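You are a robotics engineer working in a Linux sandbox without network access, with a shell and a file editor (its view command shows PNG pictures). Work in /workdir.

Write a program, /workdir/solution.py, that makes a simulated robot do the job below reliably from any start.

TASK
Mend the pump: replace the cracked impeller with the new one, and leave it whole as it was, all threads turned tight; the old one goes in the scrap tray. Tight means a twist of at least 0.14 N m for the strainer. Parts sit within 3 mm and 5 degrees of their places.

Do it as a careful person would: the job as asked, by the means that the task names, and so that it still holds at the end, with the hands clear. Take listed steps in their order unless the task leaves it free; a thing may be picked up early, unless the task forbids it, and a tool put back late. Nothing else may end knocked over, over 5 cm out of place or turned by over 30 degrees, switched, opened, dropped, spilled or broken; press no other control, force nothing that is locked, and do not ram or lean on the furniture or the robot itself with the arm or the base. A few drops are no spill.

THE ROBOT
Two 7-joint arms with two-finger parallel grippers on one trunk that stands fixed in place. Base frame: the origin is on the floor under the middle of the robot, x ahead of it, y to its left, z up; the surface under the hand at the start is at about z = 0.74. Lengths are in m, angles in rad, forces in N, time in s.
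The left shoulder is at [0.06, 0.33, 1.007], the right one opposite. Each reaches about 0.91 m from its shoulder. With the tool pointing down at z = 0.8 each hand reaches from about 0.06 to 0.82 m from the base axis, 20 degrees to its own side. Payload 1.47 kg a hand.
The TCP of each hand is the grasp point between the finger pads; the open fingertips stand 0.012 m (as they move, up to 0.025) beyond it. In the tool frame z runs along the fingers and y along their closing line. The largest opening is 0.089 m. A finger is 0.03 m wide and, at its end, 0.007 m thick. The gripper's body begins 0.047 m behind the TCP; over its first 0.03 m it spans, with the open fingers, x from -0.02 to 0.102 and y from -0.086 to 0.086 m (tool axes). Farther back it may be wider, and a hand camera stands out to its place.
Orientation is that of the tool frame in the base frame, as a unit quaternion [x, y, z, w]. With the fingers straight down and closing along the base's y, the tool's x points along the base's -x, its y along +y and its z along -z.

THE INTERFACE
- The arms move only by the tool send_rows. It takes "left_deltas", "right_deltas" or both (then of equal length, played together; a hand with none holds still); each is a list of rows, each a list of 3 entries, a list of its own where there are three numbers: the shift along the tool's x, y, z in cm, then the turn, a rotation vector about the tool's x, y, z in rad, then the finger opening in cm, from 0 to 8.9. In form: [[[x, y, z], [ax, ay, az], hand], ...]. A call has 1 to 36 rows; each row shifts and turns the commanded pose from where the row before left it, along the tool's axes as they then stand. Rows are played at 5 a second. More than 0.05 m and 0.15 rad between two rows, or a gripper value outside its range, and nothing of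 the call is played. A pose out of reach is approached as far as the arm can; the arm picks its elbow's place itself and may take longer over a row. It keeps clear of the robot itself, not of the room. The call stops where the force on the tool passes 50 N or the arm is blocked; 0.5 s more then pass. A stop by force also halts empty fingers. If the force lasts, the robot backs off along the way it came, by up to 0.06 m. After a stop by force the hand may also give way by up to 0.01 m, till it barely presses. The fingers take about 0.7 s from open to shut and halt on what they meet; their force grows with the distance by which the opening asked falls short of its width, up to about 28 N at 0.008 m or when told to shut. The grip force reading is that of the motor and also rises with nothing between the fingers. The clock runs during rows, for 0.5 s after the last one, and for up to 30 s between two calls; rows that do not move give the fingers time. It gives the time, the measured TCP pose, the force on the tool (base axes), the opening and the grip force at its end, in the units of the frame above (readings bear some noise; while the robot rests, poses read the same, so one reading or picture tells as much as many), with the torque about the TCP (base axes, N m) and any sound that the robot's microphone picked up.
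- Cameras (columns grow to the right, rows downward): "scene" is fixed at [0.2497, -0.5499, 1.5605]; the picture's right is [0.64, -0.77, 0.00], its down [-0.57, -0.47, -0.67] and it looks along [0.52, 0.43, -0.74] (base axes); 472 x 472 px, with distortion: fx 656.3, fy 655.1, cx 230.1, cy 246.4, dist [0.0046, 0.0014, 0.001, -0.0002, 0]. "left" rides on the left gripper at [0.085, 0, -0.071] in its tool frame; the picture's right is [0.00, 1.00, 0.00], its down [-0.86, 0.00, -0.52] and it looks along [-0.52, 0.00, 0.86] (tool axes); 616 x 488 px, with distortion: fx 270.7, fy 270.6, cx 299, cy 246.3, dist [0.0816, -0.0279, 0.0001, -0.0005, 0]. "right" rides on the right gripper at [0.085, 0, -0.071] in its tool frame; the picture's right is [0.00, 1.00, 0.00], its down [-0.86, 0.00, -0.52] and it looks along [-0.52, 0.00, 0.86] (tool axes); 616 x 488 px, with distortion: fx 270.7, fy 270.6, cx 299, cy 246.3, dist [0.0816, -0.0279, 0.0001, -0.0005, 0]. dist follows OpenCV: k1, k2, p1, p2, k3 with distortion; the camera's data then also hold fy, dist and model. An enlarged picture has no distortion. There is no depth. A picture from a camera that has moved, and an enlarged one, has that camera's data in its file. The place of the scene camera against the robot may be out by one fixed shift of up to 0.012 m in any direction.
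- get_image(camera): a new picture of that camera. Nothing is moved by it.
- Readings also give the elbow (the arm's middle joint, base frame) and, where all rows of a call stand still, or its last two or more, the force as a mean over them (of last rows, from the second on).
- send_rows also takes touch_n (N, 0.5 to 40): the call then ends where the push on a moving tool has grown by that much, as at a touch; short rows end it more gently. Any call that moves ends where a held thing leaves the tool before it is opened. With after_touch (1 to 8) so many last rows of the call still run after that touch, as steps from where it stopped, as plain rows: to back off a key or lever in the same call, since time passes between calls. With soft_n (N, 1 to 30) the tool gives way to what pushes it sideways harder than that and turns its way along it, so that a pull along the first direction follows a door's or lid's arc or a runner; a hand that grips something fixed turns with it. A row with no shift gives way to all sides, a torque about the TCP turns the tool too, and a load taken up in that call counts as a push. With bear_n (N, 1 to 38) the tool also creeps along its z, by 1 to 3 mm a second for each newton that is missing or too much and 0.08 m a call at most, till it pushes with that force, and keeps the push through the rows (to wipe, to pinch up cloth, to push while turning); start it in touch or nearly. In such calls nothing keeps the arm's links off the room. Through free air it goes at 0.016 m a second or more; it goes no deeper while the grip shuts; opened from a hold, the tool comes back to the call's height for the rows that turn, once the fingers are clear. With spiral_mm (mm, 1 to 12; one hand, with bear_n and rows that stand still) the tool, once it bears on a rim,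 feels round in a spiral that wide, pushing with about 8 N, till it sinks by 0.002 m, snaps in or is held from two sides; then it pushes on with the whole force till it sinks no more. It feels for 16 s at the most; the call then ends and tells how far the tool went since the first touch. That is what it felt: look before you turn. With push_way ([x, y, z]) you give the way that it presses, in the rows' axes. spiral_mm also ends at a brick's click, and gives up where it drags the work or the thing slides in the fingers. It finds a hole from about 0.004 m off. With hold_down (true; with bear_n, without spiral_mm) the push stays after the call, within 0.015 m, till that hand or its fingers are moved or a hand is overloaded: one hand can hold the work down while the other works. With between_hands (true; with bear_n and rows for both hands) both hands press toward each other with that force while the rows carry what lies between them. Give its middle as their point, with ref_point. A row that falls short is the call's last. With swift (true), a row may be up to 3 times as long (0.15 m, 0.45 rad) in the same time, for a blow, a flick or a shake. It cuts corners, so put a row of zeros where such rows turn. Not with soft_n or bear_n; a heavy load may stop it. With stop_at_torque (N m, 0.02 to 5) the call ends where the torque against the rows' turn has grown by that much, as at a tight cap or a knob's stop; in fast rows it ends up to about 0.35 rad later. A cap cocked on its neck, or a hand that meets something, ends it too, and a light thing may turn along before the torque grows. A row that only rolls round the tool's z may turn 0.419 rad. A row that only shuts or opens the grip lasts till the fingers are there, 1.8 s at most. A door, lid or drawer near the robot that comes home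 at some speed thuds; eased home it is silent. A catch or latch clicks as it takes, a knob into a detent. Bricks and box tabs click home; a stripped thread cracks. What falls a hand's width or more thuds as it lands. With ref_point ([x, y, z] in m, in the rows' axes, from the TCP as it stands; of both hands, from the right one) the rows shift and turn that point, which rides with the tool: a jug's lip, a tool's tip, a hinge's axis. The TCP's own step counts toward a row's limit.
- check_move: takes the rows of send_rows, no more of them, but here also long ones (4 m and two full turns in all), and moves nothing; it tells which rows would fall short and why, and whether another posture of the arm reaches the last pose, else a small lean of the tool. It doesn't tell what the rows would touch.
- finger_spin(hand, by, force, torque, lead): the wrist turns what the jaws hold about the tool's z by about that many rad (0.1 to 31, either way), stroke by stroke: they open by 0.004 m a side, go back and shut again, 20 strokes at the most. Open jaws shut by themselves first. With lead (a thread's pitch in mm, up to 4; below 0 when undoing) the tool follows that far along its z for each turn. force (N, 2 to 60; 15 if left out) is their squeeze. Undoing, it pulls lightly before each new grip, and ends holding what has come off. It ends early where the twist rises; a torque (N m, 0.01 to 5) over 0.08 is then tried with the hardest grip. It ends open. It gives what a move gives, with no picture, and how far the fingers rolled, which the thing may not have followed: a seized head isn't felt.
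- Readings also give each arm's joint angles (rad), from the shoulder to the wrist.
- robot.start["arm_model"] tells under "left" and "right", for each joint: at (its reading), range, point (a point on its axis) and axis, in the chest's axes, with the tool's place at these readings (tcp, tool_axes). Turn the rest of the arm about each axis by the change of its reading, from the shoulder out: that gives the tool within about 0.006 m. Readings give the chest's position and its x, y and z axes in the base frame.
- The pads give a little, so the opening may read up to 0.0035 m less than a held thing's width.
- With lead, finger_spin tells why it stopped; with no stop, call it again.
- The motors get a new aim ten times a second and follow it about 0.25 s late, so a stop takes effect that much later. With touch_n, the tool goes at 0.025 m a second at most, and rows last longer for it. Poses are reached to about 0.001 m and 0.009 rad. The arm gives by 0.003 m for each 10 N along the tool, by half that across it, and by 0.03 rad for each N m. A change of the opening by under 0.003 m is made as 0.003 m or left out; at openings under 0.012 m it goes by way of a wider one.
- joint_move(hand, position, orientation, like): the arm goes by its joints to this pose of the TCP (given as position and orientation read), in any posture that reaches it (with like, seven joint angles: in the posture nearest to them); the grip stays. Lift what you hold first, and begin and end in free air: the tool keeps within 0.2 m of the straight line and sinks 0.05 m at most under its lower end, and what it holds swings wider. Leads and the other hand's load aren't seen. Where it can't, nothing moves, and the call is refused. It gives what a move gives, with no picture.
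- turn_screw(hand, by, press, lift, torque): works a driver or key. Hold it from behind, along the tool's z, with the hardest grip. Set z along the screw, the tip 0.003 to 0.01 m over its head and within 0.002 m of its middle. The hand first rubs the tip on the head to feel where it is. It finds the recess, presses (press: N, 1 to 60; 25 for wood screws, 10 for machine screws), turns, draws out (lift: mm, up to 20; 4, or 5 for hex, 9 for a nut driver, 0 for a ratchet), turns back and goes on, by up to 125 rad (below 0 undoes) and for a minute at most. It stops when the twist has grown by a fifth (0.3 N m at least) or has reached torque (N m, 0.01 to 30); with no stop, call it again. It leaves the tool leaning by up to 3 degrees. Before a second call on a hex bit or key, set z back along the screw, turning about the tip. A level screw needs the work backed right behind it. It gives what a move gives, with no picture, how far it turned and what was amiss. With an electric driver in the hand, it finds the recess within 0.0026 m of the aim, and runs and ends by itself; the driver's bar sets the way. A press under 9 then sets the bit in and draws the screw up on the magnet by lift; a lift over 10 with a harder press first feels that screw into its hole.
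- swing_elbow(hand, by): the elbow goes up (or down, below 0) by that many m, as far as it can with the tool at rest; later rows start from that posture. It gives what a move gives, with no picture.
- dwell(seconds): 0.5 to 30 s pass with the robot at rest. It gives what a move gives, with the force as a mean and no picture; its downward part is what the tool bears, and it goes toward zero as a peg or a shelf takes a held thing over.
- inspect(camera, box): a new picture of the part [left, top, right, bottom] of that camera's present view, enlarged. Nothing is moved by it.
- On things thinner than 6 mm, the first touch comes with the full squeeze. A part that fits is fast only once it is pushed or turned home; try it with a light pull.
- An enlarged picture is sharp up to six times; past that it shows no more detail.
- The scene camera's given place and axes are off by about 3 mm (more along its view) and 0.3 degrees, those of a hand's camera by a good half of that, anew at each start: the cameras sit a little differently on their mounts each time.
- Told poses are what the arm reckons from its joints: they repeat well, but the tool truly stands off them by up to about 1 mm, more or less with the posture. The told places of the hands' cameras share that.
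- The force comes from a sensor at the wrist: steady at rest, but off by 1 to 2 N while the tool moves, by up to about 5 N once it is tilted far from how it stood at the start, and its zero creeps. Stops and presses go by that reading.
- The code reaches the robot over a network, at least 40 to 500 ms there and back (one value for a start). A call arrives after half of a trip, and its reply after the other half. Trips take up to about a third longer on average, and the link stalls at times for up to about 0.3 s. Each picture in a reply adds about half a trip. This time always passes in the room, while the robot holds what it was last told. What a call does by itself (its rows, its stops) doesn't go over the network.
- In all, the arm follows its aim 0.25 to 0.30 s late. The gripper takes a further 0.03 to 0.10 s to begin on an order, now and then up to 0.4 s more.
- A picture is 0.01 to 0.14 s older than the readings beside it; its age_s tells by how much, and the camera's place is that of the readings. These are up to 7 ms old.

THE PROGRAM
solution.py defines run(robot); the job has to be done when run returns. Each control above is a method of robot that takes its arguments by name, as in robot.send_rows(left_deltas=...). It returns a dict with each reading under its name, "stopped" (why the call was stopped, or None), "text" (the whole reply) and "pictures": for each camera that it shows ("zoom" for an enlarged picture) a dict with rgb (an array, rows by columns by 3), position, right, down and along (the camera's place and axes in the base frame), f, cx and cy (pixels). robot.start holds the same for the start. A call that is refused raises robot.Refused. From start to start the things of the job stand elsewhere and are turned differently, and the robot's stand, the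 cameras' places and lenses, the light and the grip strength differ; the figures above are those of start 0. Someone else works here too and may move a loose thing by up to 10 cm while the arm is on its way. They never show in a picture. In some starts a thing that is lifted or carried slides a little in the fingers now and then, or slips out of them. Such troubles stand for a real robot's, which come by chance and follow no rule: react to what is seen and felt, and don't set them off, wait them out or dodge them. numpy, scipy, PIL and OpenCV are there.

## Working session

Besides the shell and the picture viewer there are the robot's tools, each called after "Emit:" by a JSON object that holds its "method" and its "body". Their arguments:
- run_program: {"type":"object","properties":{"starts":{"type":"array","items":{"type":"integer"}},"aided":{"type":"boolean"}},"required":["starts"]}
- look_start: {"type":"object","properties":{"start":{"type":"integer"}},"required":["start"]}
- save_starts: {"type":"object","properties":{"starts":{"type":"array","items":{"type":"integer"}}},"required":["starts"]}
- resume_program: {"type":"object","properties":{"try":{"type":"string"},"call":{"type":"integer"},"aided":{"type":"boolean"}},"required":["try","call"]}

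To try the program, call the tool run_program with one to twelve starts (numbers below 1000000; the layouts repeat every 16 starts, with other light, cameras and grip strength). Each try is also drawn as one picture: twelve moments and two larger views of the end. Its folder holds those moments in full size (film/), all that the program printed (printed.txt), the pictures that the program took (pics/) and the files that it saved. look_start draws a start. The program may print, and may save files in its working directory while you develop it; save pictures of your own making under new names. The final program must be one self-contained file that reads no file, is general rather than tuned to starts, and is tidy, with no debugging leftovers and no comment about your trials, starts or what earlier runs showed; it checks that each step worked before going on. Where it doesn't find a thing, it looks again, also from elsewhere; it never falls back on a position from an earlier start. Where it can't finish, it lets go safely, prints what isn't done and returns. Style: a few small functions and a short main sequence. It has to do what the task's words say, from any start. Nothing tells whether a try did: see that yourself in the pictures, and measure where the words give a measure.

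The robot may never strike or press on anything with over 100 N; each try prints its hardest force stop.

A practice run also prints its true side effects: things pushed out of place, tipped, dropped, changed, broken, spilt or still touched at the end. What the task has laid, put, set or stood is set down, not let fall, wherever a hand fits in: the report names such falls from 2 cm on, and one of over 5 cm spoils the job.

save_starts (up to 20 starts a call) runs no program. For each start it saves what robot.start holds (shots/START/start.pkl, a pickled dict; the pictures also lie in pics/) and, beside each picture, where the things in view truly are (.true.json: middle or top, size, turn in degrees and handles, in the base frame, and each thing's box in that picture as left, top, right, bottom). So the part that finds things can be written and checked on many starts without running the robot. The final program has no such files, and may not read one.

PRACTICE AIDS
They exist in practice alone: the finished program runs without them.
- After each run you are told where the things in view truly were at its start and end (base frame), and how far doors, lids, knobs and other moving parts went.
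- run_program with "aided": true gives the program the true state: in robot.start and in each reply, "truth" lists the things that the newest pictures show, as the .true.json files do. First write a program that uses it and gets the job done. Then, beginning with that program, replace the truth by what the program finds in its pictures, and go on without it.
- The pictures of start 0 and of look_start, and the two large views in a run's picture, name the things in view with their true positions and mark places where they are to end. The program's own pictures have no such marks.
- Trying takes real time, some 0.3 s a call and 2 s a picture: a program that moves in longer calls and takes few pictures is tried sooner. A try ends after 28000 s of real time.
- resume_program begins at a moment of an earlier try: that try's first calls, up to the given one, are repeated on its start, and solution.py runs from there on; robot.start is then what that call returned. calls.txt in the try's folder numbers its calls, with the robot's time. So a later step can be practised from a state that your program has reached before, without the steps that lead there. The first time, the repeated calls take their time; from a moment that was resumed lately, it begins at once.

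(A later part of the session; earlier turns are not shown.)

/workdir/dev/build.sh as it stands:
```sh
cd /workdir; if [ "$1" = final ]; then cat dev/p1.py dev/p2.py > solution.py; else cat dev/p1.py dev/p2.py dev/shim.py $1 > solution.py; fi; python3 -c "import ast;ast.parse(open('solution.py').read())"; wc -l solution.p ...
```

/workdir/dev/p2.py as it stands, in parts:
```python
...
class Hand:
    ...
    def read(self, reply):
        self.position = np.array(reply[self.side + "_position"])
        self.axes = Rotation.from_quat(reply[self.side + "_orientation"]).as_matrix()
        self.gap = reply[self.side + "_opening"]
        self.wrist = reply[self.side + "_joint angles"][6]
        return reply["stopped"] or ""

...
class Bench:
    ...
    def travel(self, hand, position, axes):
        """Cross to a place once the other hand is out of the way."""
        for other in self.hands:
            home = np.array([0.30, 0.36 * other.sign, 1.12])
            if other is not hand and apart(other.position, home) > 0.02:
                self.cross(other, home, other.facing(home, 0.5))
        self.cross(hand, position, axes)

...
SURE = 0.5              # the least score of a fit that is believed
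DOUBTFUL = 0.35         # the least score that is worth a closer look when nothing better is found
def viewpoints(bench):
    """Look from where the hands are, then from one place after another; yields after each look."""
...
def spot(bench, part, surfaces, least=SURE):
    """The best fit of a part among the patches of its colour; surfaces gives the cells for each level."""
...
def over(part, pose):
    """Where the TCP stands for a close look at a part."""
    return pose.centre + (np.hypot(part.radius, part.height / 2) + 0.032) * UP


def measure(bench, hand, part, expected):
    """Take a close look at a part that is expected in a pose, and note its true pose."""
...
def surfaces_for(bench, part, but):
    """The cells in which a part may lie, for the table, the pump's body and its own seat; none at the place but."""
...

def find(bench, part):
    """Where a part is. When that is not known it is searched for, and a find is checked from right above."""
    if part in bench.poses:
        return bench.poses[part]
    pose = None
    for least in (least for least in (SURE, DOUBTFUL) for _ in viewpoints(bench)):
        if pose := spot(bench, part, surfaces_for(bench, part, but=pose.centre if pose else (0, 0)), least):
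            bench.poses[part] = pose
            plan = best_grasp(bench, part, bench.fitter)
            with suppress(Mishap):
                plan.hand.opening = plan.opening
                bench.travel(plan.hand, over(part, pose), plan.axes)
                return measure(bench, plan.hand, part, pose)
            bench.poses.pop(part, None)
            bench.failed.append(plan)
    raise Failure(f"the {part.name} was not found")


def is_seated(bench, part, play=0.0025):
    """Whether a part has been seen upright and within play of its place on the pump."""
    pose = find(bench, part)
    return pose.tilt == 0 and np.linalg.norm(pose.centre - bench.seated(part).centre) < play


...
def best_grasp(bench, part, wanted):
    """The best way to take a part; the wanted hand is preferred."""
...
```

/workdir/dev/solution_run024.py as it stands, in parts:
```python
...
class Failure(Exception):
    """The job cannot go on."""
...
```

Emit:
{"method": "run_program", "body": {"starts": [144,150,151,152,153,154,155,156,157,158], "aided": true}}

```text
start 144: the program ran to its end; ended at 724 s after 220 calls; force stops 0; side effects: none; picture: runs/028_start144/film.png
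truly, at the start (base frame, m): new impeller middle [0.631, -0.296, 0.751], turned -70.0 degrees; pump cover middle [0.67, -0.14, 0.878], turned -90.0 degrees; strainer middle [0.67, -0.14, 0.883], turned -90.0 degrees; scrap tray top [0.608, 0.044, 0.744], turned -125.0 degrees; call insert middle [0.365, 0.02, 0.771], turned -86.0 degrees
truly, at the end (base frame, m): pump cover middle [0.671, -0.141, 0.878], turned 136.0 degrees; strainer middle [0.67, -0.14, 0.883], turned 8.0 degrees; cracked impeller middle [0.605, 0.042, 0.755], turned -97.0 degrees; scrap tray top [0.608, 0.044, 0.744], turned -125.0 degrees; leaflet middle [0.832, -0.237, 0.873], turned -95.0 degrees; scrap tray middle [0.608, 0.044, 0.751], turned -125.0 degrees; call insert middle [0.365, 0.02, 0.771], turned -86.0 degrees
the strainer slipped out of the fingers; trying again
the new impeller is not where it was thought to be; trying again
the pump cover slipped out of the fingers; trying again
The pump is mended.

start 150: the program ran to its end; ended at 765 s after 247 calls; force stops 0; side effects: none; picture: runs/028_start150/film.png
truly, at the start (base frame, m): new impeller middle [0.652, -0.196, 0.751], turned 161.0 degrees; pump cover middle [0.57, 0.01, 0.878], turned -90.0 degrees; strainer middle [0.57, 0.01, 0.883], turned -90.0 degrees; scrap tray top [0.556, 0.198, 0.744], turned -67.0 degrees; call insert middle [0.265, 0.17, 0.771], turned -86.0 degrees; mouthpiece middle [0.55, -0.39, 0.754], turned -90.0 degrees; scrap tray middle [0.556, 0.198, 0.751], turned -67.0 degrees; call barrel middle [0.52, -0.47, 0.776], turned -90.0 degrees; reed set middle [0.61, -0.46, 0.775], turned -90.0 degrees
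truly, at the end (base frame, m): pump cover middle [0.57, 0.01, 0.878], turned 90.0 degrees; strainer middle [0.57, 0.01, 0.883], turned -106.0 degrees; cracked impeller middle [0.556, 0.198, 0.755], turned -65.0 degrees; scrap tray top [0.556, 0.198, 0.744], turned -67.0 degrees; leaflet middle [0.784, 0.095, 0.873], turned -90.0 degrees; scrap tray middle [0.556, 0.198, 0.751], turned -67.0 degrees; call insert middle [0.265, 0.17, 0.771], turned -86.0 degrees
the pump cover slipped out of the fingers; trying again
the pump cover slipped out of the fingers; trying again
The pump is mended.

start 151: the program ran to its end; ended at 792 s after 244 calls; force stops 0; side effects: none; picture: runs/028_start151/film.png
truly, at the start (base frame, m): new impeller middle [0.594, -0.135, 0.751], turned -106.0 degrees; pump cover middle [0.62, 0.06, 0.878], turned -90.0 degrees; strainer middle [0.62, 0.06, 0.883], turned -90.0 degrees; scrap tray top [0.676, 0.309, 0.744], turned -67.0 degrees; call insert middle [0.315, 0.22, 0.771], turned -86.0 degrees
truly, at the end (base frame, m): pump cover middle [0.62, 0.06, 0.878], turned -90.0 degrees; strainer middle [0.62, 0.06, 0.883], turned 87.0 degrees; cracked impeller middle [0.681, 0.289, 0.755], turned -21.0 degrees; scrap tray top [0.676, 0.309, 0.744], turned -67.0 degrees; leaflet middle [0.892, 0.042, 0.873], turned -79.0 degrees; scrap tray middle [0.676, 0.309, 0.751], turned -67.0 degrees; call insert middle [0.315, 0.22, 0.771], turned -86.0 degrees; call barrel middle [0.57, -0.42, 0.776], turned -90.0 degrees
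the strainer slipped out of the fingers; trying again
the new impeller slipped out of the fingers; trying again
The pump is mended.

start 152: the program ran to its end; ended at 652 s after 201 calls; force stops 0; side effects: none; picture: runs/028_start152/film.png
truly, at the start (base frame, m): new impeller middle [0.714, -0.151, 0.751], turned -175.0 degrees; pump cover middle [0.62, -0.09, 0.878], turned -90.0 degrees; strainer middle [0.62, -0.09, 0.883], turned -90.0 degrees; scrap tray top [0.666, 0.08, 0.744], turned -86.0 degrees; call insert middle [0.315, 0.07, 0.771], turned -86.0 degrees
truly, at the end (base frame, m): pump cover middle [0.62, -0.09, 0.878], turned -45.0 degrees; strainer middle [0.62, -0.09, 0.883], turned 106.0 degrees; cracked impeller middle [0.665, 0.079, 0.755], turned -44.0 degrees; scrap tray top [0.666, 0.08, 0.744], turned -86.0 degrees; scrap tray middle [0.666, 0.08, 0.751], turned -86.0 degrees; leaflet middle [0.905, -0.069, 0.873], turned -90.0 degrees; call insert middle [0.315, 0.07, 0.771], turned -86.0 degrees
the pump cover slipped out of the fingers; trying again
the pump cover slipped out of the fingers; trying again
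The pump is mended.

start 153: the program ran to its end; ended at 845 s after 242 calls; force stops 0; side effects: none; picture: runs/028_start153/film.png
truly, at the start (base frame, m): new impeller middle [0.522, -0.332, 0.751], turned -113.0 degrees; pump cover middle [0.62, -0.04, 0.878], turned -90.0 degrees; strainer middle [0.62, -0.04, 0.883], turned -90.0 degrees; scrap tray top [0.589, 0.203, 0.744], turned -89.0 degrees; call insert middle [0.315, 0.12, 0.771], turned -86.0 degrees; scrap tray middle [0.589, 0.203, 0.751], turned -89.0 degrees
truly, at the end (base frame, m): pump cover middle [0.62, -0.04, 0.878], turned -90.0 degrees; strainer middle [0.62, -0.04, 0.883], turned -170.0 degrees; cracked impeller middle [0.584, 0.208, 0.757], turned -55.0 degrees; scrap tray top [0.589, 0.203, 0.744], turned -89.0 degrees; leaflet middle [0.84, 0.076, 0.873], turned -88.0 degrees; scrap tray middle [0.589, 0.203, 0.751], turned -89.0 degrees; call insert middle [0.315, 0.12, 0.771], turned -86.0 degrees
the cracked impeller slipped out of the fingers; trying again
the cracked impeller is not where it was thought to be; trying again
the fingers met something on their way down to the cracked impeller; trying again
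the scrap tray is not where it was thought to be
the cracked impeller slipped out of the fingers; trying again
The pump is mended.

start 154: the program ran to its end; ended at 577 s after 173 calls; force stops 0; side effects: none; picture: runs/028_start154/film.png
truly, at the start (base frame, m): new impeller middle [0.604, -0.221, 0.751], turned 23.0 degrees; pump cover middle [0.62, -0.09, 0.878], turned -90.0 degrees; strainer middle [0.62, -0.09, 0.883], turned -90.0 degrees; scrap tray top [0.678, 0.12, 0.744], turned -90.0 degrees; call insert middle [0.315, 0.07, 0.771], turned -86.0 degrees
truly, at the end (base frame, m): pump cover middle [0.62, -0.09, 0.878], turned -90.0 degrees; strainer middle [0.62, -0.09, 0.883], turned 175.0 degrees; cracked impeller middle [0.676, 0.12, 0.755], turned -77.0 degrees; scrap tray top [0.678, 0.12, 0.744], turned -90.0 degrees; scrap tray middle [0.678, 0.12, 0.751], turned -90.0 degrees; leaflet middle [0.923, -0.053, 0.873], turned -103.0 degrees
The pump is mended.

start 155: the program ran to its end; ended at 669 s after 190 calls; force stops 0; side effects: none; picture: runs/028_start155/film.png
truly, at the start (base frame, m): new impeller middle [0.599, -0.298, 0.751], turned 99.0 degrees; pump cover middle [0.67, -0.04, 0.878], turned -90.0 degrees; strainer middle [0.67, -0.04, 0.883], turned -90.0 degrees; scrap tray top [0.618, 0.16, 0.744], turned -59.0 degrees; call insert middle [0.365, 0.12, 0.771], turned -86.0 degrees
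truly, at the end (base frame, m): pump cover middle [0.67, -0.04, 0.878], turned -89.0 degrees; strainer middle [0.67, -0.04, 0.883], turned -139.0 degrees; cracked impeller middle [0.621, 0.158, 0.755], turned -36.0 degrees; scrap tray top [0.618, 0.16, 0.744], turned -59.0 degrees; leaflet middle [0.915, -0.114, 0.873], turned -91.0 degrees; scrap tray middle [0.618, 0.16, 0.751], turned -59.0 degrees; call insert middle [0.365, 0.12, 0.771], turned -86.0 degrees
the new impeller slipped out of the fingers; trying again
the new impeller slipped out of the fingers; trying again
The pump is mended.

start 156: the program ran to its end; ended at 742 s after 237 calls; force stops 0; side effects: none; picture: runs/028_start156/film.png
truly, at the start (base frame, m): new impeller middle [0.676, -0.199, 0.751], turned -12.0 degrees; pump cover middle [0.67, 0.01, 0.878], turned -90.0 degrees; strainer middle [0.67, 0.01, 0.883], turned -90.0 degrees; scrap tray top [0.625, 0.195, 0.744], turned -72.0 degrees; call insert middle [0.365, 0.17, 0.771], turned -86.0 degrees
truly, at the end (base frame, m): pump cover middle [0.67, 0.01, 0.878], turned 87.0 degrees; strainer middle [0.67, 0.01, 0.883], turned -13.0 degrees; cracked impeller middle [0.623, 0.196, 0.755], turned -98.0 degrees; scrap tray top [0.625, 0.195, 0.744], turned -72.0 degrees; leaflet middle [0.899, 0.134, 0.873], turned -88.0 degrees; scrap tray middle [0.625, 0.195, 0.751], turned -72.0 degrees; call insert middle [0.365, 0.17, 0.771], turned -86.0 degrees
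the pump cover slipped out of the fingers; trying again
the new impeller slipped out of the fingers; trying again
the new impeller slipped out of the fingers; trying again
The pump is mended.

start 157: the program ran to its end; ended at 545 s after 179 calls; force stops 0; side effects: none; picture: runs/028_start157/film.png
truly, at the start (base frame, m): new impeller middle [0.528, 0.005, 0.751], turned 106.0 degrees; pump cover middle [0.67, 0.01, 0.878], turned -90.0 degrees; strainer middle [0.67, 0.01, 0.883], turned -90.0 degrees; scrap tray top [0.692, 0.235, 0.744], turned -115.0 degrees; call insert middle [0.365, 0.17, 0.771], turned -86.0 degrees; scrap tray middle [0.692, 0.235, 0.751], turned -115.0 degrees
truly, at the end (base frame, m): pump cover middle [0.671, 0.01, 0.878], turned -89.0 degrees; strainer middle [0.67, 0.01, 0.883], turned -74.0 degrees; cracked impeller middle [0.692, 0.231, 0.755], turned -63.0 degrees; scrap tray top [0.692, 0.235, 0.744], turned -115.0 degrees; leaflet middle [0.933, 0.121, 0.873], turned -81.0 degrees; scrap tray middle [0.692, 0.235, 0.751], turned -115.0 degrees; call insert middle [0.365, 0.17, 0.771], turned -86.0 degrees
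the cracked impeller slipped out of the fingers; trying again
The pump is mended.

start 158: the program ran to its end; ended at 704 s after 234 calls; force stops 0; side effects: none; picture: runs/028_start158/film.png
truly, at the start (base frame, m): new impeller middle [0.708, -0.219, 0.751], turned 90.0 degrees; pump cover middle [0.62, -0.09, 0.878], turned -90.0 degrees; strainer middle [0.62, -0.09, 0.883], turned -90.0 degrees; scrap tray top [0.627, 0.149, 0.744], turned -90.0 degrees; call insert middle [0.315, 0.07, 0.771], turned -86.0 degrees
truly, at the end (base frame, m): pump cover middle [0.62, -0.09, 0.878], turned -89.0 degrees; strainer middle [0.62, -0.09, 0.883], turned -89.0 degrees; cracked impeller middle [0.625, 0.151, 0.755], turned -72.0 degrees; scrap tray top [0.627, 0.149, 0.744], turned -90.0 degrees; leaflet middle [0.903, -0.147, 0.873], turned -86.0 degrees; scrap tray middle [0.627, 0.149, 0.751], turned -90.0 degrees; call insert middle [0.315, 0.07, 0.771], turned -86.0 degrees
the new impeller slipped out of the fingers; trying again
the new impeller slipped out of the fingers; trying again
the pump cover slipped out of the fingers; trying again
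the pump cover slipped out of the fingers; trying again
The pump is mended.
```

```bash
cd /workdir && for d in runs/028_*; do echo -n "$d "; grep "truth.*new impeller" $d/log.txt | tail -1; done
python3 - <<'EOF'
s=open('dev/p2.py').read()
a=s.index('def find(bench, part):'); b=s.index('def is_seated(')
s=s[:a]+'''def confirm(bench, part, guess):
    """Check a find from right above, and tell whether the part is there."""
    bench.poses[part] = guess
    plan = best_grasp(bench, part, bench.fitter)
    with suppress(Mishap):
        plan.hand.opening = plan.opening
        bench.travel(plan.hand, over(part, guess), plan.axes)
        measure(bench, plan.hand, part, guess)
        return True
    bench.poses.pop(part, None)
    bench.failed.append(plan)
    return False


def find(bench, part):
    """Where a part is. When that is not known it is searched for; a second round also follows up doubtful finds."""
    if part in bench.poses:
        return bench.poses[part]
    guess = None
    for least in (SURE, DOUBTFUL):
        for _ in viewpoints(bench):
            guess = spot(bench, part, surfaces_for(bench, part, but=guess.centre if guess else (0, 0)), least)
            if guess and confirm(bench, part, guess):
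                return bench.poses[part]
    raise Failure(f"the {part.name} was not found")


'''+s[b:]
open('dev/p2.py','w').write(s)
EOF
sh dev/build.sh final; awk 'length>120' solution.py | wc -l; grep -n -i "truth\|shim\|open(\|pickle\|debug\|imwrite\|random" solution.py; diff dev/solution_run024.py solution.py
```

```text
runs/028_start144     truth #124 new impeller [0.67, -0.14, 0.879] yaw=-91.0 tilt=0 z=[0.868, 0.891]
runs/028_start150     truth #109 new impeller [0.57, 0.01, 0.879] yaw=150.0 tilt=0 z=[0.868, 0.891]
runs/028_start151     truth #188 new impeller [0.62, 0.06, 0.879] yaw=151.0 tilt=0 z=[0.868, 0.891]
runs/028_start152     truth #140 new impeller [0.62, -0.09, 0.879] yaw=29.0 tilt=0 z=[0.868, 0.891]
runs/028_start153     truth #182 new impeller [0.62, -0.04, 0.879] yaw=-91.0 tilt=0 z=[0.868, 0.891]
runs/028_start154     truth #115 new impeller [0.62, -0.09, 0.879] yaw=-90.0 tilt=0 z=[0.868, 0.891]
runs/028_start155     truth #132 new impeller [0.67, -0.04, 0.879] yaw=150.0 tilt=0 z=[0.868, 0.891]
runs/028_start156     truth #144 new impeller [0.67, 0.01, 0.879] yaw=-91.0 tilt=0 z=[0.868, 0.891]
runs/028_start157     truth #121 new impeller [0.67, 0.01, 0.879] yaw=149.0 tilt=0 z=[0.868, 0.891]
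runs/028_start158     truth #141 new impeller [0.62, -0.09, 0.879] yaw=-89.0 tilt=0 z=[0.868, 0.891]
1103 solution.py
0
672a673
> DOUBTFUL = 0.35         # the least score that is worth a closer look when nothing better is found
695c696
< def spot(bench, part, surfaces):
---
> def spot(bench, part, surfaces, least=SURE):
703c704
<         if pose.score > (best.score if best else SURE) and surfaces[level][cell(pose.centre)]:
---
>         if pose.score > (best.score if best else least) and surfaces[level][cell(pose.centre)]:
729c730,731
<     pose.twist = twist(view, pose, part) if part.marks and pose.tilt == 0 else 0.0
---
>     if part.marks and pose.tilt == 0:
>         pose.twist = expected.twist + wrapped(twist(view, pose, part) - expected.twist, 2 * np.pi / part.repeats)
766a769,782
> def confirm(bench, part, guess):
>     """Check a find from right above, and tell whether the part is there."""
>     bench.poses[part] = guess
>     plan = best_grasp(bench, part, bench.fitter)
>     with suppress(Mishap):
>         plan.hand.opening = plan.opening
>         bench.travel(plan.hand, over(part, guess), plan.axes)
>         measure(bench, plan.hand, part, guess)
>         return True
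>     bench.poses.pop(part, None)
>     bench.failed.append(plan)
>     return False
> 
> 
768c784
<     """Where a part is. When that is not known it is searched for, and a find is checked from right above."""
---
>     """Where a part is. When that is not known it is searched for; a second round also follows up doubtful finds."""
771,781c787,792
<     pose = None
<     for _ in viewpoints(bench):
<         if pose := spot(bench, part, surfaces_for(bench, part, but=pose.centre if pose else (0, 0))):
<             bench.poses[part] = pose
<             plan = best_grasp(bench, part, bench.fitter)
<             with suppress(Mishap):
<                 plan.hand.opening = plan.opening
<                 bench.travel(plan.hand, over(part, pose), plan.axes)
<                 return measure(bench, plan.hand, part, pose)
<             bench.poses.pop(part, None)
<             bench.failed.append(plan)
---
>     guess = None
>     for least in (SURE, DOUBTFUL):
>         for _ in viewpoints(bench):
>             guess = spot(bench, part, surfaces_for(bench, part, but=guess.centre if guess else (0, 0)), least)
>             if guess and confirm(bench, part, guess):
>                 return bench.poses[part]
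878a890,897
> def reach_down(hand, plan):
>     """Lower the fingers to a grasp, giving way to what they meet beside the part; tells whether they got there."""
>     enough = plan.position[2] + 0.005
>     if hand.feel(plan.position, plan.axes) and hand.position[2] > enough:
>         hand.feel(at_height(hand.position, plan.position[2]), plan.axes, 0.001, 6, soft_n=1)
>     return hand.position[2] <= enough
> 
> 
883c902
<     if hand.feel(plan.position, plan.axes) and hand.position[2] > plan.position[2] + 0.005:
---
>     if not reach_down(hand, plan):
918c937
<     measure(bench, hand, part, pose)
---
>     measure(bench, hand, part, replace(pose, twist=hand.hold.twist + yaw_of(hand.axes)))
952a972,982
> def mounting_yaw(bench, hand):
>     """The tool's yaw that turns the load like the part found on its seat; the cover just as it was, if it can."""
>     part, easy = hand.load, yaw_of(hand.facing(bench.pump, 1.1))
>     if not part.marks:
>         return easy
>     exact = bench.twists[part.seat] - hand.hold.twist
>     if part is COVER and abs(hand.roll(bench.pump, pointing_down(exact)) - np.pi) < np.pi - 0.25:
>         return exact
>     return easy + bench.turn_needed(part, hand.hold.twist + easy)
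> 
> 
954c984
<     """Lower the load onto the pump, turned as the part there was, or put it down for a better hold."""
---
>     """Lower the load onto the pump, or put it down for a better hold."""
958,961c988
<     yaw = yaw_of(hand.facing(bench.pump, 1.1))
<     if part.marks:
<         yaw += bench.turn_needed(part, hand.hold.twist + yaw)
<     axes = pointing_down(yaw, pitch)
---
>     axes = pointing_down(mounting_yaw(bench, hand), pitch)
990c1017
<     for _ in range(14):
---
>     for _ in range(20):
```

Emit:
{"method": "run_program", "body": {"starts": [2000,2001,2002,2003,2004,2005,2006,2007,2008,2009], "aided": false}}

```text
start 2000: the program ran to its end; ended at 873 s after 268 calls; force stops 0; side effects: none; picture: runs/029_start2000/film.png
truly, at the start (base frame, m): new impeller middle [0.631, -0.296, 0.751], turned -70.0 degrees; pump cover middle [0.67, -0.14, 0.878], turned -90.0 degrees; strainer middle [0.67, -0.14, 0.883], turned -90.0 degrees; scrap tray top [0.608, 0.043, 0.744], turned -125.0 degrees; call insert middle [0.365, 0.02, 0.771], turned -86.0 degrees; scrap tray middle [0.608, 0.043, 0.751], turned -125.0 degrees
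truly, at the end (base frame, m): pump cover middle [0.671, -0.14, 0.878], turned -90.0 degrees; strainer middle [0.67, -0.14, 0.883], turned 132.0 degrees; cracked impeller middle [0.609, 0.031, 0.755], turned -68.0 degrees; scrap tray top [0.608, 0.043, 0.744], turned -125.0 degrees; leaflet middle [0.832, -0.237, 0.873], turned -95.0 degrees; scrap tray middle [0.608, 0.043, 0.751], turned -125.0 degrees; call insert middle [0.365, 0.02, 0.771], turned -86.0 degrees
the cracked impeller slipped out of the fingers; trying again
the new impeller slipped out of the fingers; trying again
the strainer slipped out of the fingers; trying again
The pump is mended.

start 2001: the program ran to its end; ended at 554 s after 171 calls; force stops 0; side effects: none; picture: runs/029_start2001/film.png
truly, at the start (base frame, m): new impeller middle [0.43, -0.098, 0.751], turned -15.0 degrees; pump cover middle [0.62, -0.04, 0.878], turned -90.0 degrees; strainer middle [0.62, -0.04, 0.883], turned -90.0 degrees; scrap tray top [0.642, 0.169, 0.744], turned -109.0 degrees; call insert middle [0.315, 0.12, 0.771], turned -86.0 degrees
truly, at the end (base frame, m): pump cover middle [0.62, -0.04, 0.878], turned -89.0 degrees; strainer middle [0.62, -0.04, 0.883], turned 36.0 degrees; cracked impeller middle [0.642, 0.168, 0.755], turned -99.0 degrees; scrap tray top [0.642, 0.169, 0.744], turned -109.0 degrees; scrap tray middle [0.642, 0.169, 0.751], turned -109.0 degrees; leaflet middle [0.929, -0.112, 0.873], turned -80.0 degrees; call insert middle [0.315, 0.12, 0.771], turned -86.0 degrees
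The pump is mended.

start 2002: the program ran to its end; ended at 499 s after 156 calls; force stops 0; side effects: none; picture: runs/029_start2002/film.png
truly, at the start (base frame, m): new impeller middle [0.546, -0.161, 0.751], turned -167.0 degrees; pump cover middle [0.67, -0.04, 0.878], turned -90.0 degrees; strainer middle [0.67, -0.04, 0.883], turned -90.0 degrees; scrap tray top [0.601, 0.125, 0.744], turned -101.0 degrees; call insert middle [0.365, 0.12, 0.771], turned -86.0 degrees
truly, at the end (base frame, m): pump cover middle [0.669, -0.04, 0.878], turned -91.0 degrees; strainer middle [0.67, -0.04, 0.883], turned -78.0 degrees; cracked impeller middle [0.598, 0.122, 0.755], turned -88.0 degrees; scrap tray top [0.601, 0.125, 0.744], turned -101.0 degrees; leaflet middle [0.875, -0.136, 0.873], turned -79.0 degrees; scrap tray middle [0.601, 0.125, 0.751], turned -101.0 degrees; call insert middle [0.365, 0.12, 0.771], turned -86.0 degrees
The pump is mended.

start 2003: the program ran to its end; ended at 544 s after 171 calls; force stops 0; side effects: none; picture: runs/029_start2003/film.png
truly, at the start (base frame, m): new impeller middle [0.624, -0.273, 0.751], turned 6.0 degrees; pump cover middle [0.62, -0.04, 0.878], turned -90.0 degrees; strainer middle [0.62, -0.04, 0.883], turned -90.0 degrees; scrap tray top [0.695, 0.165, 0.744], turned -76.0 degrees; call insert middle [0.315, 0.12, 0.771], turned -86.0 degrees
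truly, at the end (base frame, m): pump cover middle [0.62, -0.04, 0.878], turned -90.0 degrees; strainer middle [0.62, -0.04, 0.883], turned -99.0 degrees; cracked impeller middle [0.7, 0.161, 0.755], turned -81.0 degrees; scrap tray top [0.695, 0.165, 0.744], turned -76.0 degrees; scrap tray middle [0.695, 0.165, 0.751], turned -76.0 degrees; leaflet middle [0.905, 0.065, 0.873], turned -81.0 degrees; call insert middle [0.315, 0.12, 0.771], turned -86.0 degrees
The pump is mended.

start 2004: the program ran to its end; ended at 511 s after 156 calls; force stops 0; side effects: none; picture: runs/029_start2004/film.png
truly, at the start (base frame, m): new impeller middle [0.473, -0.183, 0.751], turned -25.0 degrees; pump cover middle [0.67, -0.14, 0.878], turned -90.0 degrees; strainer middle [0.67, -0.14, 0.883], turned -90.0 degrees; scrap tray top [0.693, 0.07, 0.744], turned -51.0 degrees; call insert middle [0.365, 0.02, 0.771], turned -86.0 degrees
truly, at the end (base frame, m): pump cover middle [0.671, -0.14, 0.878], turned -91.0 degrees; strainer middle [0.67, -0.14, 0.883], turned 94.0 degrees; cracked impeller middle [0.692, 0.07, 0.755], turned -164.0 degrees; scrap tray top [0.693, 0.07, 0.744], turned -51.0 degrees; leaflet middle [0.924, -0.145, 0.873], turned -94.0 degrees; scrap tray middle [0.693, 0.07, 0.751], turned -51.0 degrees; call insert middle [0.365, 0.02, 0.771], turned -86.0 degrees
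The pump is mended.

start 2005: the program ran to its end; ended at 677 s after 212 calls; force stops 0; side effects: none; picture: runs/029_start2005/film.png
truly, at the start (base frame, m): new impeller middle [0.741, -0.034, 0.751], turned -9.0 degrees; pump cover middle [0.62, -0.04, 0.878], turned -90.0 degrees; strainer middle [0.62, -0.04, 0.883], turned -90.0 degrees; scrap tray top [0.74, 0.15, 0.744], turned -80.0 degrees; call insert middle [0.315, 0.12, 0.771], turned -86.0 degrees
truly, at the end (base frame, m): new impeller middle [0.62, -0.041, 0.879], turned -30.0 degrees; pump cover middle [0.621, -0.04, 0.878], turned -91.0 degrees; strainer middle [0.62, -0.04, 0.883], turned -122.0 degrees; cracked impeller middle [0.738, 0.149, 0.755], turned -54.0 degrees; scrap tray top [0.74, 0.15, 0.744], turned -80.0 degrees; scrap tray middle [0.74, 0.15, 0.751], turned -80.0 degrees; leaflet middle [0.927, 0.019, 0.873], turned -88.0 degrees; call insert middle [0.315, 0.12, 0.771], turned -86.0 degrees
The pump is mended.

start 2006: the program ran to its end; ended at 628 s after 193 calls; force stops 0; side effects: none; picture: runs/029_start2006/film.png
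truly, at the start (base frame, m): new impeller middle [0.652, -0.196, 0.751], turned 161.0 degrees; pump cover middle [0.57, 0.01, 0.878], turned -90.0 degrees; strainer middle [0.57, 0.01, 0.883], turned -90.0 degrees; scrap tray top [0.556, 0.198, 0.744], turned -67.0 degrees; call insert middle [0.265, 0.17, 0.771], turned -86.0 degrees; scrap tray middle [0.556, 0.198, 0.751], turned -67.0 degrees
truly, at the end (base frame, m): pump cover middle [0.57, 0.009, 0.878], turned -90.0 degrees; strainer middle [0.57, 0.01, 0.883], turned 106.0 degrees; cracked impeller middle [0.558, 0.197, 0.755], turned -84.0 degrees; scrap tray top [0.556, 0.198, 0.744], turned -67.0 degrees; leaflet middle [0.784, 0.095, 0.873], turned -90.0 degrees; scrap tray middle [0.556, 0.198, 0.751], turned -67.0 degrees; call barrel middle [0.52, -0.47, 0.776], turned -90.0 degrees; mouthpiece middle [0.55, -0.39, 0.754], turned -90.0 degrees
the scrap tray is not where it was thought to be
the new impeller is not where it was thought to be; trying again
The pump is mended.

start 2007: the program ran to its end; ended at 561 s after 174 calls; force stops 0; side effects: none; picture: runs/029_start2007/film.png
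truly, at the start (base frame, m): new impeller middle [0.594, -0.135, 0.751], turned -106.0 degrees; pump cover middle [0.62, 0.06, 0.878], turned -90.0 degrees; strainer middle [0.62, 0.06, 0.883], turned -90.0 degrees; scrap tray top [0.676, 0.309, 0.744], turned -67.0 degrees; call insert middle [0.315, 0.22, 0.771], turned -86.0 degrees
truly, at the end (base frame, m): pump cover middle [0.621, 0.06, 0.878], turned -89.0 degrees; strainer middle [0.62, 0.06, 0.883], turned -12.0 degrees; cracked impeller middle [0.667, 0.295, 0.755], turned -90.0 degrees; scrap tray top [0.676, 0.309, 0.744], turned -67.0 degrees; leaflet middle [0.892, 0.042, 0.873], turned -79.0 degrees; scrap tray middle [0.676, 0.309, 0.751], turned -67.0 degrees; call insert middle [0.315, 0.22, 0.771], turned -86.0 degrees; call barrel middle [0.57, -0.42, 0.776], turned -90.0 degrees
The pump is mended.

start 2008: the program ran to its end; ended at 562 s after 171 calls; force stops 0; side effects: none; picture: runs/029_start2008/film.png
truly, at the start (base frame, m): new impeller middle [0.714, -0.151, 0.751], turned -175.0 degrees; pump cover middle [0.62, -0.09, 0.878], turned -90.0 degrees; strainer middle [0.62, -0.09, 0.883], turned -90.0 degrees; scrap tray top [0.666, 0.08, 0.744], turned -86.0 degrees; call insert middle [0.315, 0.07, 0.771], turned -86.0 degrees
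truly, at the end (base frame, m): pump cover middle [0.62, -0.09, 0.878], turned -91.0 degrees; strainer middle [0.62, -0.09, 0.883], turned 115.0 degrees; cracked impeller middle [0.663, 0.077, 0.755], turned -79.0 degrees; scrap tray top [0.666, 0.08, 0.744], turned -86.0 degrees; scrap tray middle [0.666, 0.08, 0.751], turned -86.0 degrees; leaflet middle [0.905, -0.069, 0.873], turned -90.0 degrees; call insert middle [0.315, 0.07, 0.771], turned -86.0 degrees
the new impeller is not where it was thought to be; trying again
The pump is mended.

start 2009: the program ran to its end; ended at 535 s after 168 calls; force stops 0; side effects: none; picture: runs/029_start2009/film.png
truly, at the start (base frame, m): new impeller middle [0.522, -0.332, 0.751], turned -113.0 degrees; pump cover middle [0.62, -0.04, 0.878], turned -90.0 degrees; strainer middle [0.62, -0.04, 0.883], turned -90.0 degrees; scrap tray top [0.589, 0.203, 0.744], turned -89.0 degrees; call insert middle [0.315, 0.12, 0.771], turned -86.0 degrees
truly, at the end (base frame, m): pump cover middle [0.62, -0.04, 0.878], turned -91.0 degrees; strainer middle [0.62, -0.04, 0.883], turned -152.0 degrees; cracked impeller middle [0.59, 0.199, 0.755], turned -73.0 degrees; scrap tray top [0.589, 0.203, 0.744], turned -89.0 degrees; leaflet middle [0.84, 0.076, 0.873], turned -88.0 degrees; scrap tray middle [0.589, 0.203, 0.751], turned -89.0 degrees; call insert middle [0.315, 0.12, 0.771], turned -86.0 degrees
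the strainer has slid in the fingers
The pump is mended.
```

Emit:
{"method": "run_program", "body": {"starts": [2010,2011,2012,2013,2014,2015,31416,52723,77781,904562], "aided": false}}

```text
start 2010: the program ran to its end; ended at 634 s after 196 calls; force stops 0; side effects: none; picture: runs/030_start2010/film.png
truly, at the start (base frame, m): new impeller middle [0.604, -0.221, 0.751], turned 23.0 degrees; pump cover middle [0.62, -0.09, 0.878], turned -90.0 degrees; strainer middle [0.62, -0.09, 0.883], turned -90.0 degrees; scrap tray top [0.678, 0.12, 0.744], turned -90.0 degrees; call insert middle [0.315, 0.07, 0.771], turned -86.0 degrees
truly, at the end (base frame, m): pump cover middle [0.619, -0.09, 0.878], turned -90.0 degrees; strainer middle [0.62, -0.09, 0.883], turned 105.0 degrees; cracked impeller middle [0.674, 0.118, 0.755], turned -66.0 degrees; scrap tray top [0.678, 0.12, 0.744], turned -90.0 degrees; scrap tray middle [0.678, 0.12, 0.751], turned -90.0 degrees; leaflet middle [0.923, -0.053, 0.873], turned -103.0 degrees; call insert middle [0.315, 0.07, 0.771], turned -86.0 degrees
The pump is mended.

start 2011: the program ran to its end; ended at 526 s after 154 calls; force stops 0; side effects: none; picture: runs/030_start2011/film.png
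truly, at the start (base frame, m): new impeller middle [0.599, -0.298, 0.751], turned 99.0 degrees; pump cover middle [0.67, -0.04, 0.878], turned -90.0 degrees; strainer middle [0.67, -0.04, 0.883], turned -90.0 degrees; scrap tray top [0.618, 0.16, 0.744], turned -59.0 degrees; call insert middle [0.365, 0.12, 0.771], turned -86.0 degrees; scrap tray middle [0.618, 0.16, 0.751], turned -59.0 degrees
truly, at the end (base frame, m): pump cover middle [0.67, -0.041, 0.878], turned -92.0 degrees; strainer middle [0.67, -0.04, 0.883], turned -170.0 degrees; cracked impeller middle [0.616, 0.157, 0.755], turned -51.0 degrees; scrap tray top [0.618, 0.16, 0.744], turned -59.0 degrees; leaflet middle [0.915, -0.114, 0.873], turned -91.0 degrees; scrap tray middle [0.618, 0.16, 0.751], turned -59.0 degrees; call insert middle [0.365, 0.12, 0.771], turned -86.0 degrees
The pump is mended.

start 2012: the program ran to its end; ended at 549 s after 172 calls; force stops 0; side effects: none; picture: runs/030_start2012/film.png
truly, at the start (base frame, m): new impeller middle [0.676, -0.199, 0.751], turned -12.0 degrees; pump cover middle [0.67, 0.01, 0.878], turned -90.0 degrees; strainer middle [0.67, 0.01, 0.883], turned -90.0 degrees; scrap tray top [0.625, 0.195, 0.744], turned -72.0 degrees; call insert middle [0.365, 0.17, 0.771], turned -86.0 degrees; mouthpiece middle [0.65, -0.39, 0.754], turned -90.0 degrees
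truly, at the end (base frame, m): pump cover middle [0.67, 0.01, 0.878], turned -91.0 degrees; strainer middle [0.67, 0.01, 0.883], turned -14.0 degrees; cracked impeller middle [0.623, 0.189, 0.755], turned -99.0 degrees; scrap tray top [0.625, 0.195, 0.744], turned -72.0 degrees; leaflet middle [0.899, 0.133, 0.873], turned -88.0 degrees; scrap tray middle [0.625, 0.195, 0.751], turned -72.0 degrees; call insert middle [0.365, 0.17, 0.771], turned -86.0 degrees
The pump is mended.

start 2013: the program ran to its end; ended at 510 s after 157 calls; force stops 0; side effects: none; picture: runs/030_start2013/film.png
truly, at the start (base frame, m): new impeller middle [0.528, 0.005, 0.751], turned 106.0 degrees; pump cover middle [0.67, 0.01, 0.878], turned -90.0 degrees; strainer middle [0.67, 0.01, 0.883], turned -90.0 degrees; scrap tray top [0.692, 0.235, 0.744], turned -115.0 degrees; call insert middle [0.365, 0.17, 0.771], turned -86.0 degrees
truly, at the end (base frame, m): pump cover middle [0.669, 0.01, 0.878], turned -91.0 degrees; strainer middle [0.67, 0.01, 0.883], turned -55.0 degrees; cracked impeller middle [0.688, 0.229, 0.755], turned -44.0 degrees; scrap tray top [0.692, 0.235, 0.744], turned -115.0 degrees; leaflet middle [0.933, 0.121, 0.873], turned -81.0 degrees; scrap tray middle [0.692, 0.235, 0.751], turned -115.0 degrees; call insert middle [0.365, 0.17, 0.771], turned -86.0 degrees
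The pump is mended.

start 2014: the program ran to its end; ended at 554 s after 156 calls; force stops 0; side effects: none; picture: runs/030_start2014/film.png
truly, at the start (base frame, m): new impeller middle [0.708, -0.219, 0.751], turned 90.0 degrees; pump cover middle [0.62, -0.09, 0.878], turned -90.0 degrees; strainer middle [0.62, -0.09, 0.883], turned -90.0 degrees; scrap tray top [0.627, 0.149, 0.744], turned -90.0 degrees; call insert middle [0.315, 0.07, 0.771], turned -86.0 degrees; scrap tray middle [0.627, 0.149, 0.751], turned -90.0 degrees
truly, at the end (base frame, m): pump cover middle [0.62, -0.09, 0.878], turned -89.0 degrees; strainer middle [0.62, -0.09, 0.883], turned 128.0 degrees; cracked impeller middle [0.627, 0.144, 0.755], turned -72.0 degrees; scrap tray top [0.627, 0.149, 0.744], turned -90.0 degrees; leaflet middle [0.903, -0.147, 0.873], turned -86.0 degrees; scrap tray middle [0.627, 0.149, 0.751], turned -90.0 degrees; call insert middle [0.315, 0.07, 0.771], turned -86.0 degrees
The pump is mended.

start 2015: the program ran to its end; ended at 504 s after 153 calls; force stops 0; side effects: none; picture: runs/030_start2015/film.png
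truly, at the start (base frame, m): new impeller middle [0.634, -0.062, 0.751], turned -49.0 degrees; pump cover middle [0.67, 0.06, 0.878], turned -90.0 degrees; strainer middle [0.67, 0.06, 0.883], turned -90.0 degrees; scrap tray top [0.606, 0.289, 0.744], turned -66.0 degrees; call insert middle [0.365, 0.22, 0.771], turned -86.0 degrees; scrap tray middle [0.606, 0.289, 0.751], turned -66.0 degrees
truly, at the end (base frame, m): pump cover middle [0.671, 0.06, 0.878], turned -90.0 degrees; strainer middle [0.67, 0.06, 0.883], turned -93.0 degrees; cracked impeller middle [0.601, 0.292, 0.755], turned -82.0 degrees; scrap tray top [0.606, 0.289, 0.744], turned -66.0 degrees; leaflet middle [0.914, 0.043, 0.873], turned -98.0 degrees; scrap tray middle [0.606, 0.289, 0.751], turned -66.0 degrees; call insert middle [0.365, 0.22, 0.771], turned -86.0 degrees
The pump is mended.

start 31416: the program ran to its end; ended at 645 s after 206 calls; force stops 0; side effects: none; picture: runs/030_start31416/film.png
truly, at the start (base frame, m): new impeller middle [0.714, -0.151, 0.751], turned -175.0 degrees; pump cover middle [0.62, -0.09, 0.878], turned -90.0 degrees; strainer middle [0.62, -0.09, 0.883], turned -90.0 degrees; scrap tray top [0.666, 0.08, 0.744], turned -86.0 degrees; call insert middle [0.315, 0.07, 0.771], turned -86.0 degrees
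truly, at the end (base frame, m): pump cover middle [0.621, -0.09, 0.878], turned -91.0 degrees; strainer middle [0.62, -0.09, 0.883], turned 94.0 degrees; cracked impeller middle [0.646, 0.112, 0.755], turned -67.0 degrees; scrap tray top [0.666, 0.08, 0.744], turned -86.0 degrees; scrap tray middle [0.666, 0.08, 0.751], turned -86.0 degrees; leaflet middle [0.905, -0.069, 0.873], turned -90.0 degrees; call insert middle [0.315, 0.07, 0.771], turned -86.0 degrees
the cracked impeller slipped out of the fingers; trying again
the new impeller is not where it was thought to be; trying again
The pump is mended.

start 52723: the program ran to its end; ended at 632 s after 186 calls; force stops 0; side effects: none; picture: runs/030_start52723/film.png
truly, at the start (base frame, m): new impeller middle [0.624, -0.273, 0.751], turned 6.0 degrees; pump cover middle [0.62, -0.04, 0.878], turned -90.0 degrees; strainer middle [0.62, -0.04, 0.883], turned -90.0 degrees; scrap tray top [0.695, 0.165, 0.744], turned -76.0 degrees; call insert middle [0.315, 0.12, 0.771], turned -86.0 degrees
truly, at the end (base frame, m): pump cover middle [0.62, -0.04, 0.878], turned -88.0 degrees; strainer middle [0.62, -0.04, 0.883], turned -134.0 degrees; cracked impeller middle [0.69, 0.165, 0.755], turned -50.0 degrees; scrap tray top [0.695, 0.165, 0.744], turned -76.0 degrees; scrap tray middle [0.695, 0.165, 0.751], turned -76.0 degrees; leaflet middle [0.905, 0.065, 0.873], turned -81.0 degrees; call insert middle [0.315, 0.12, 0.771], turned -86.0 degrees
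the strainer is not where it was thought to be; trying again
The pump is mended.

start 77781: the program ran to its end; ended at 622 s after 193 calls; force stops 0; side effects: none; picture: runs/030_start77781/film.png
truly, at the start (base frame, m): new impeller middle [0.741, -0.034, 0.751], turned -9.0 degrees; pump cover middle [0.62, -0.04, 0.878], turned -90.0 degrees; strainer middle [0.62, -0.04, 0.883], turned -90.0 degrees; scrap tray top [0.74, 0.15, 0.744], turned -80.0 degrees; call insert middle [0.315, 0.12, 0.771], turned -86.0 degrees
truly, at the end (base frame, m): new impeller middle [0.62, -0.04, 0.879], turned 29.0 degrees; pump cover middle [0.619, -0.04, 0.878], turned -91.0 degrees; strainer middle [0.62, -0.04, 0.883], turned -123.0 degrees; cracked impeller middle [0.74, 0.151, 0.755], turned -77.0 degrees; scrap tray top [0.74, 0.15, 0.744], turned -80.0 degrees; scrap tray middle [0.74, 0.15, 0.751], turned -80.0 degrees; leaflet middle [0.927, 0.019, 0.873], turned -88.0 degrees; call insert middle [0.315, 0.12, 0.771], turned -86.0 degrees
The pump is mended.

start 904562: the program ran to its end; ended at 510 s after 155 calls; force stops 0; side effects: none; picture: runs/030_start904562/film.png
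truly, at the start (base frame, m): new impeller middle [0.546, -0.161, 0.751], turned -167.0 degrees; pump cover middle [0.67, -0.04, 0.878], turned -90.0 degrees; strainer middle [0.67, -0.04, 0.883], turned -90.0 degrees; scrap tray top [0.601, 0.125, 0.744], turned -101.0 degrees; call insert middle [0.365, 0.12, 0.771], turned -86.0 degrees
truly, at the end (base frame, m): pump cover middle [0.669, -0.04, 0.878], turned -89.0 degrees; strainer middle [0.67, -0.04, 0.883], turned -78.0 degrees; cracked impeller middle [0.601, 0.117, 0.755], turned -76.0 degrees; scrap tray top [0.601, 0.125, 0.744], turned -101.0 degrees; leaflet middle [0.875, -0.136, 0.873], turned -79.0 degrees; scrap tray middle [0.601, 0.125, 0.751], turned -101.0 degrees; call insert middle [0.365, 0.12, 0.771], turned -86.0 degrees
The pump is mended.
```

```bash
cd /workdir && cat > dev/t11.py <<'EOF'
import glob,cv2,numpy as np
ims=[]
for d in sorted(glob.glob('runs/029_*')+glob.glob('runs/030_*')):
    best=None
    for f in sorted(glob.glob(d+'/pics/*_zoom.png')):
        im=cv2.imread(f); h,w=im.shape[:2]; c=im[h//4:3*h//4,w//4:3*w//4].astype(float)+5; b,g,r=c[...,0],c[...,1],c[...,2]
        red=(r>1.9*g).mean(); blue=(b>1.3*r).mean(); white=((b>0.72*r)&(g>140)).mean()
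        if red>0.1 and white>0.1 and blue<0.02: best=f
    im=cv2.resize(cv2.imread(best),(300,238)) if best else np.zeros((238,300,3),np.uint8)
    cv2.putText(im,d.split('start')[1],(4,20),0,0.7,(0,255,255),2); ims.append(im)
cv2.imwrite('/tmp/imp.png',np.vstack([np.hstack(ims[i:i+5]) for i in range(0,20,5)]))
EOF
python3 dev/t11.py; for d in runs/029_* runs/030_*; do cmp -s $d/solution.py solution.py || echo "differs $d"; done
```

```text
(no output)
```

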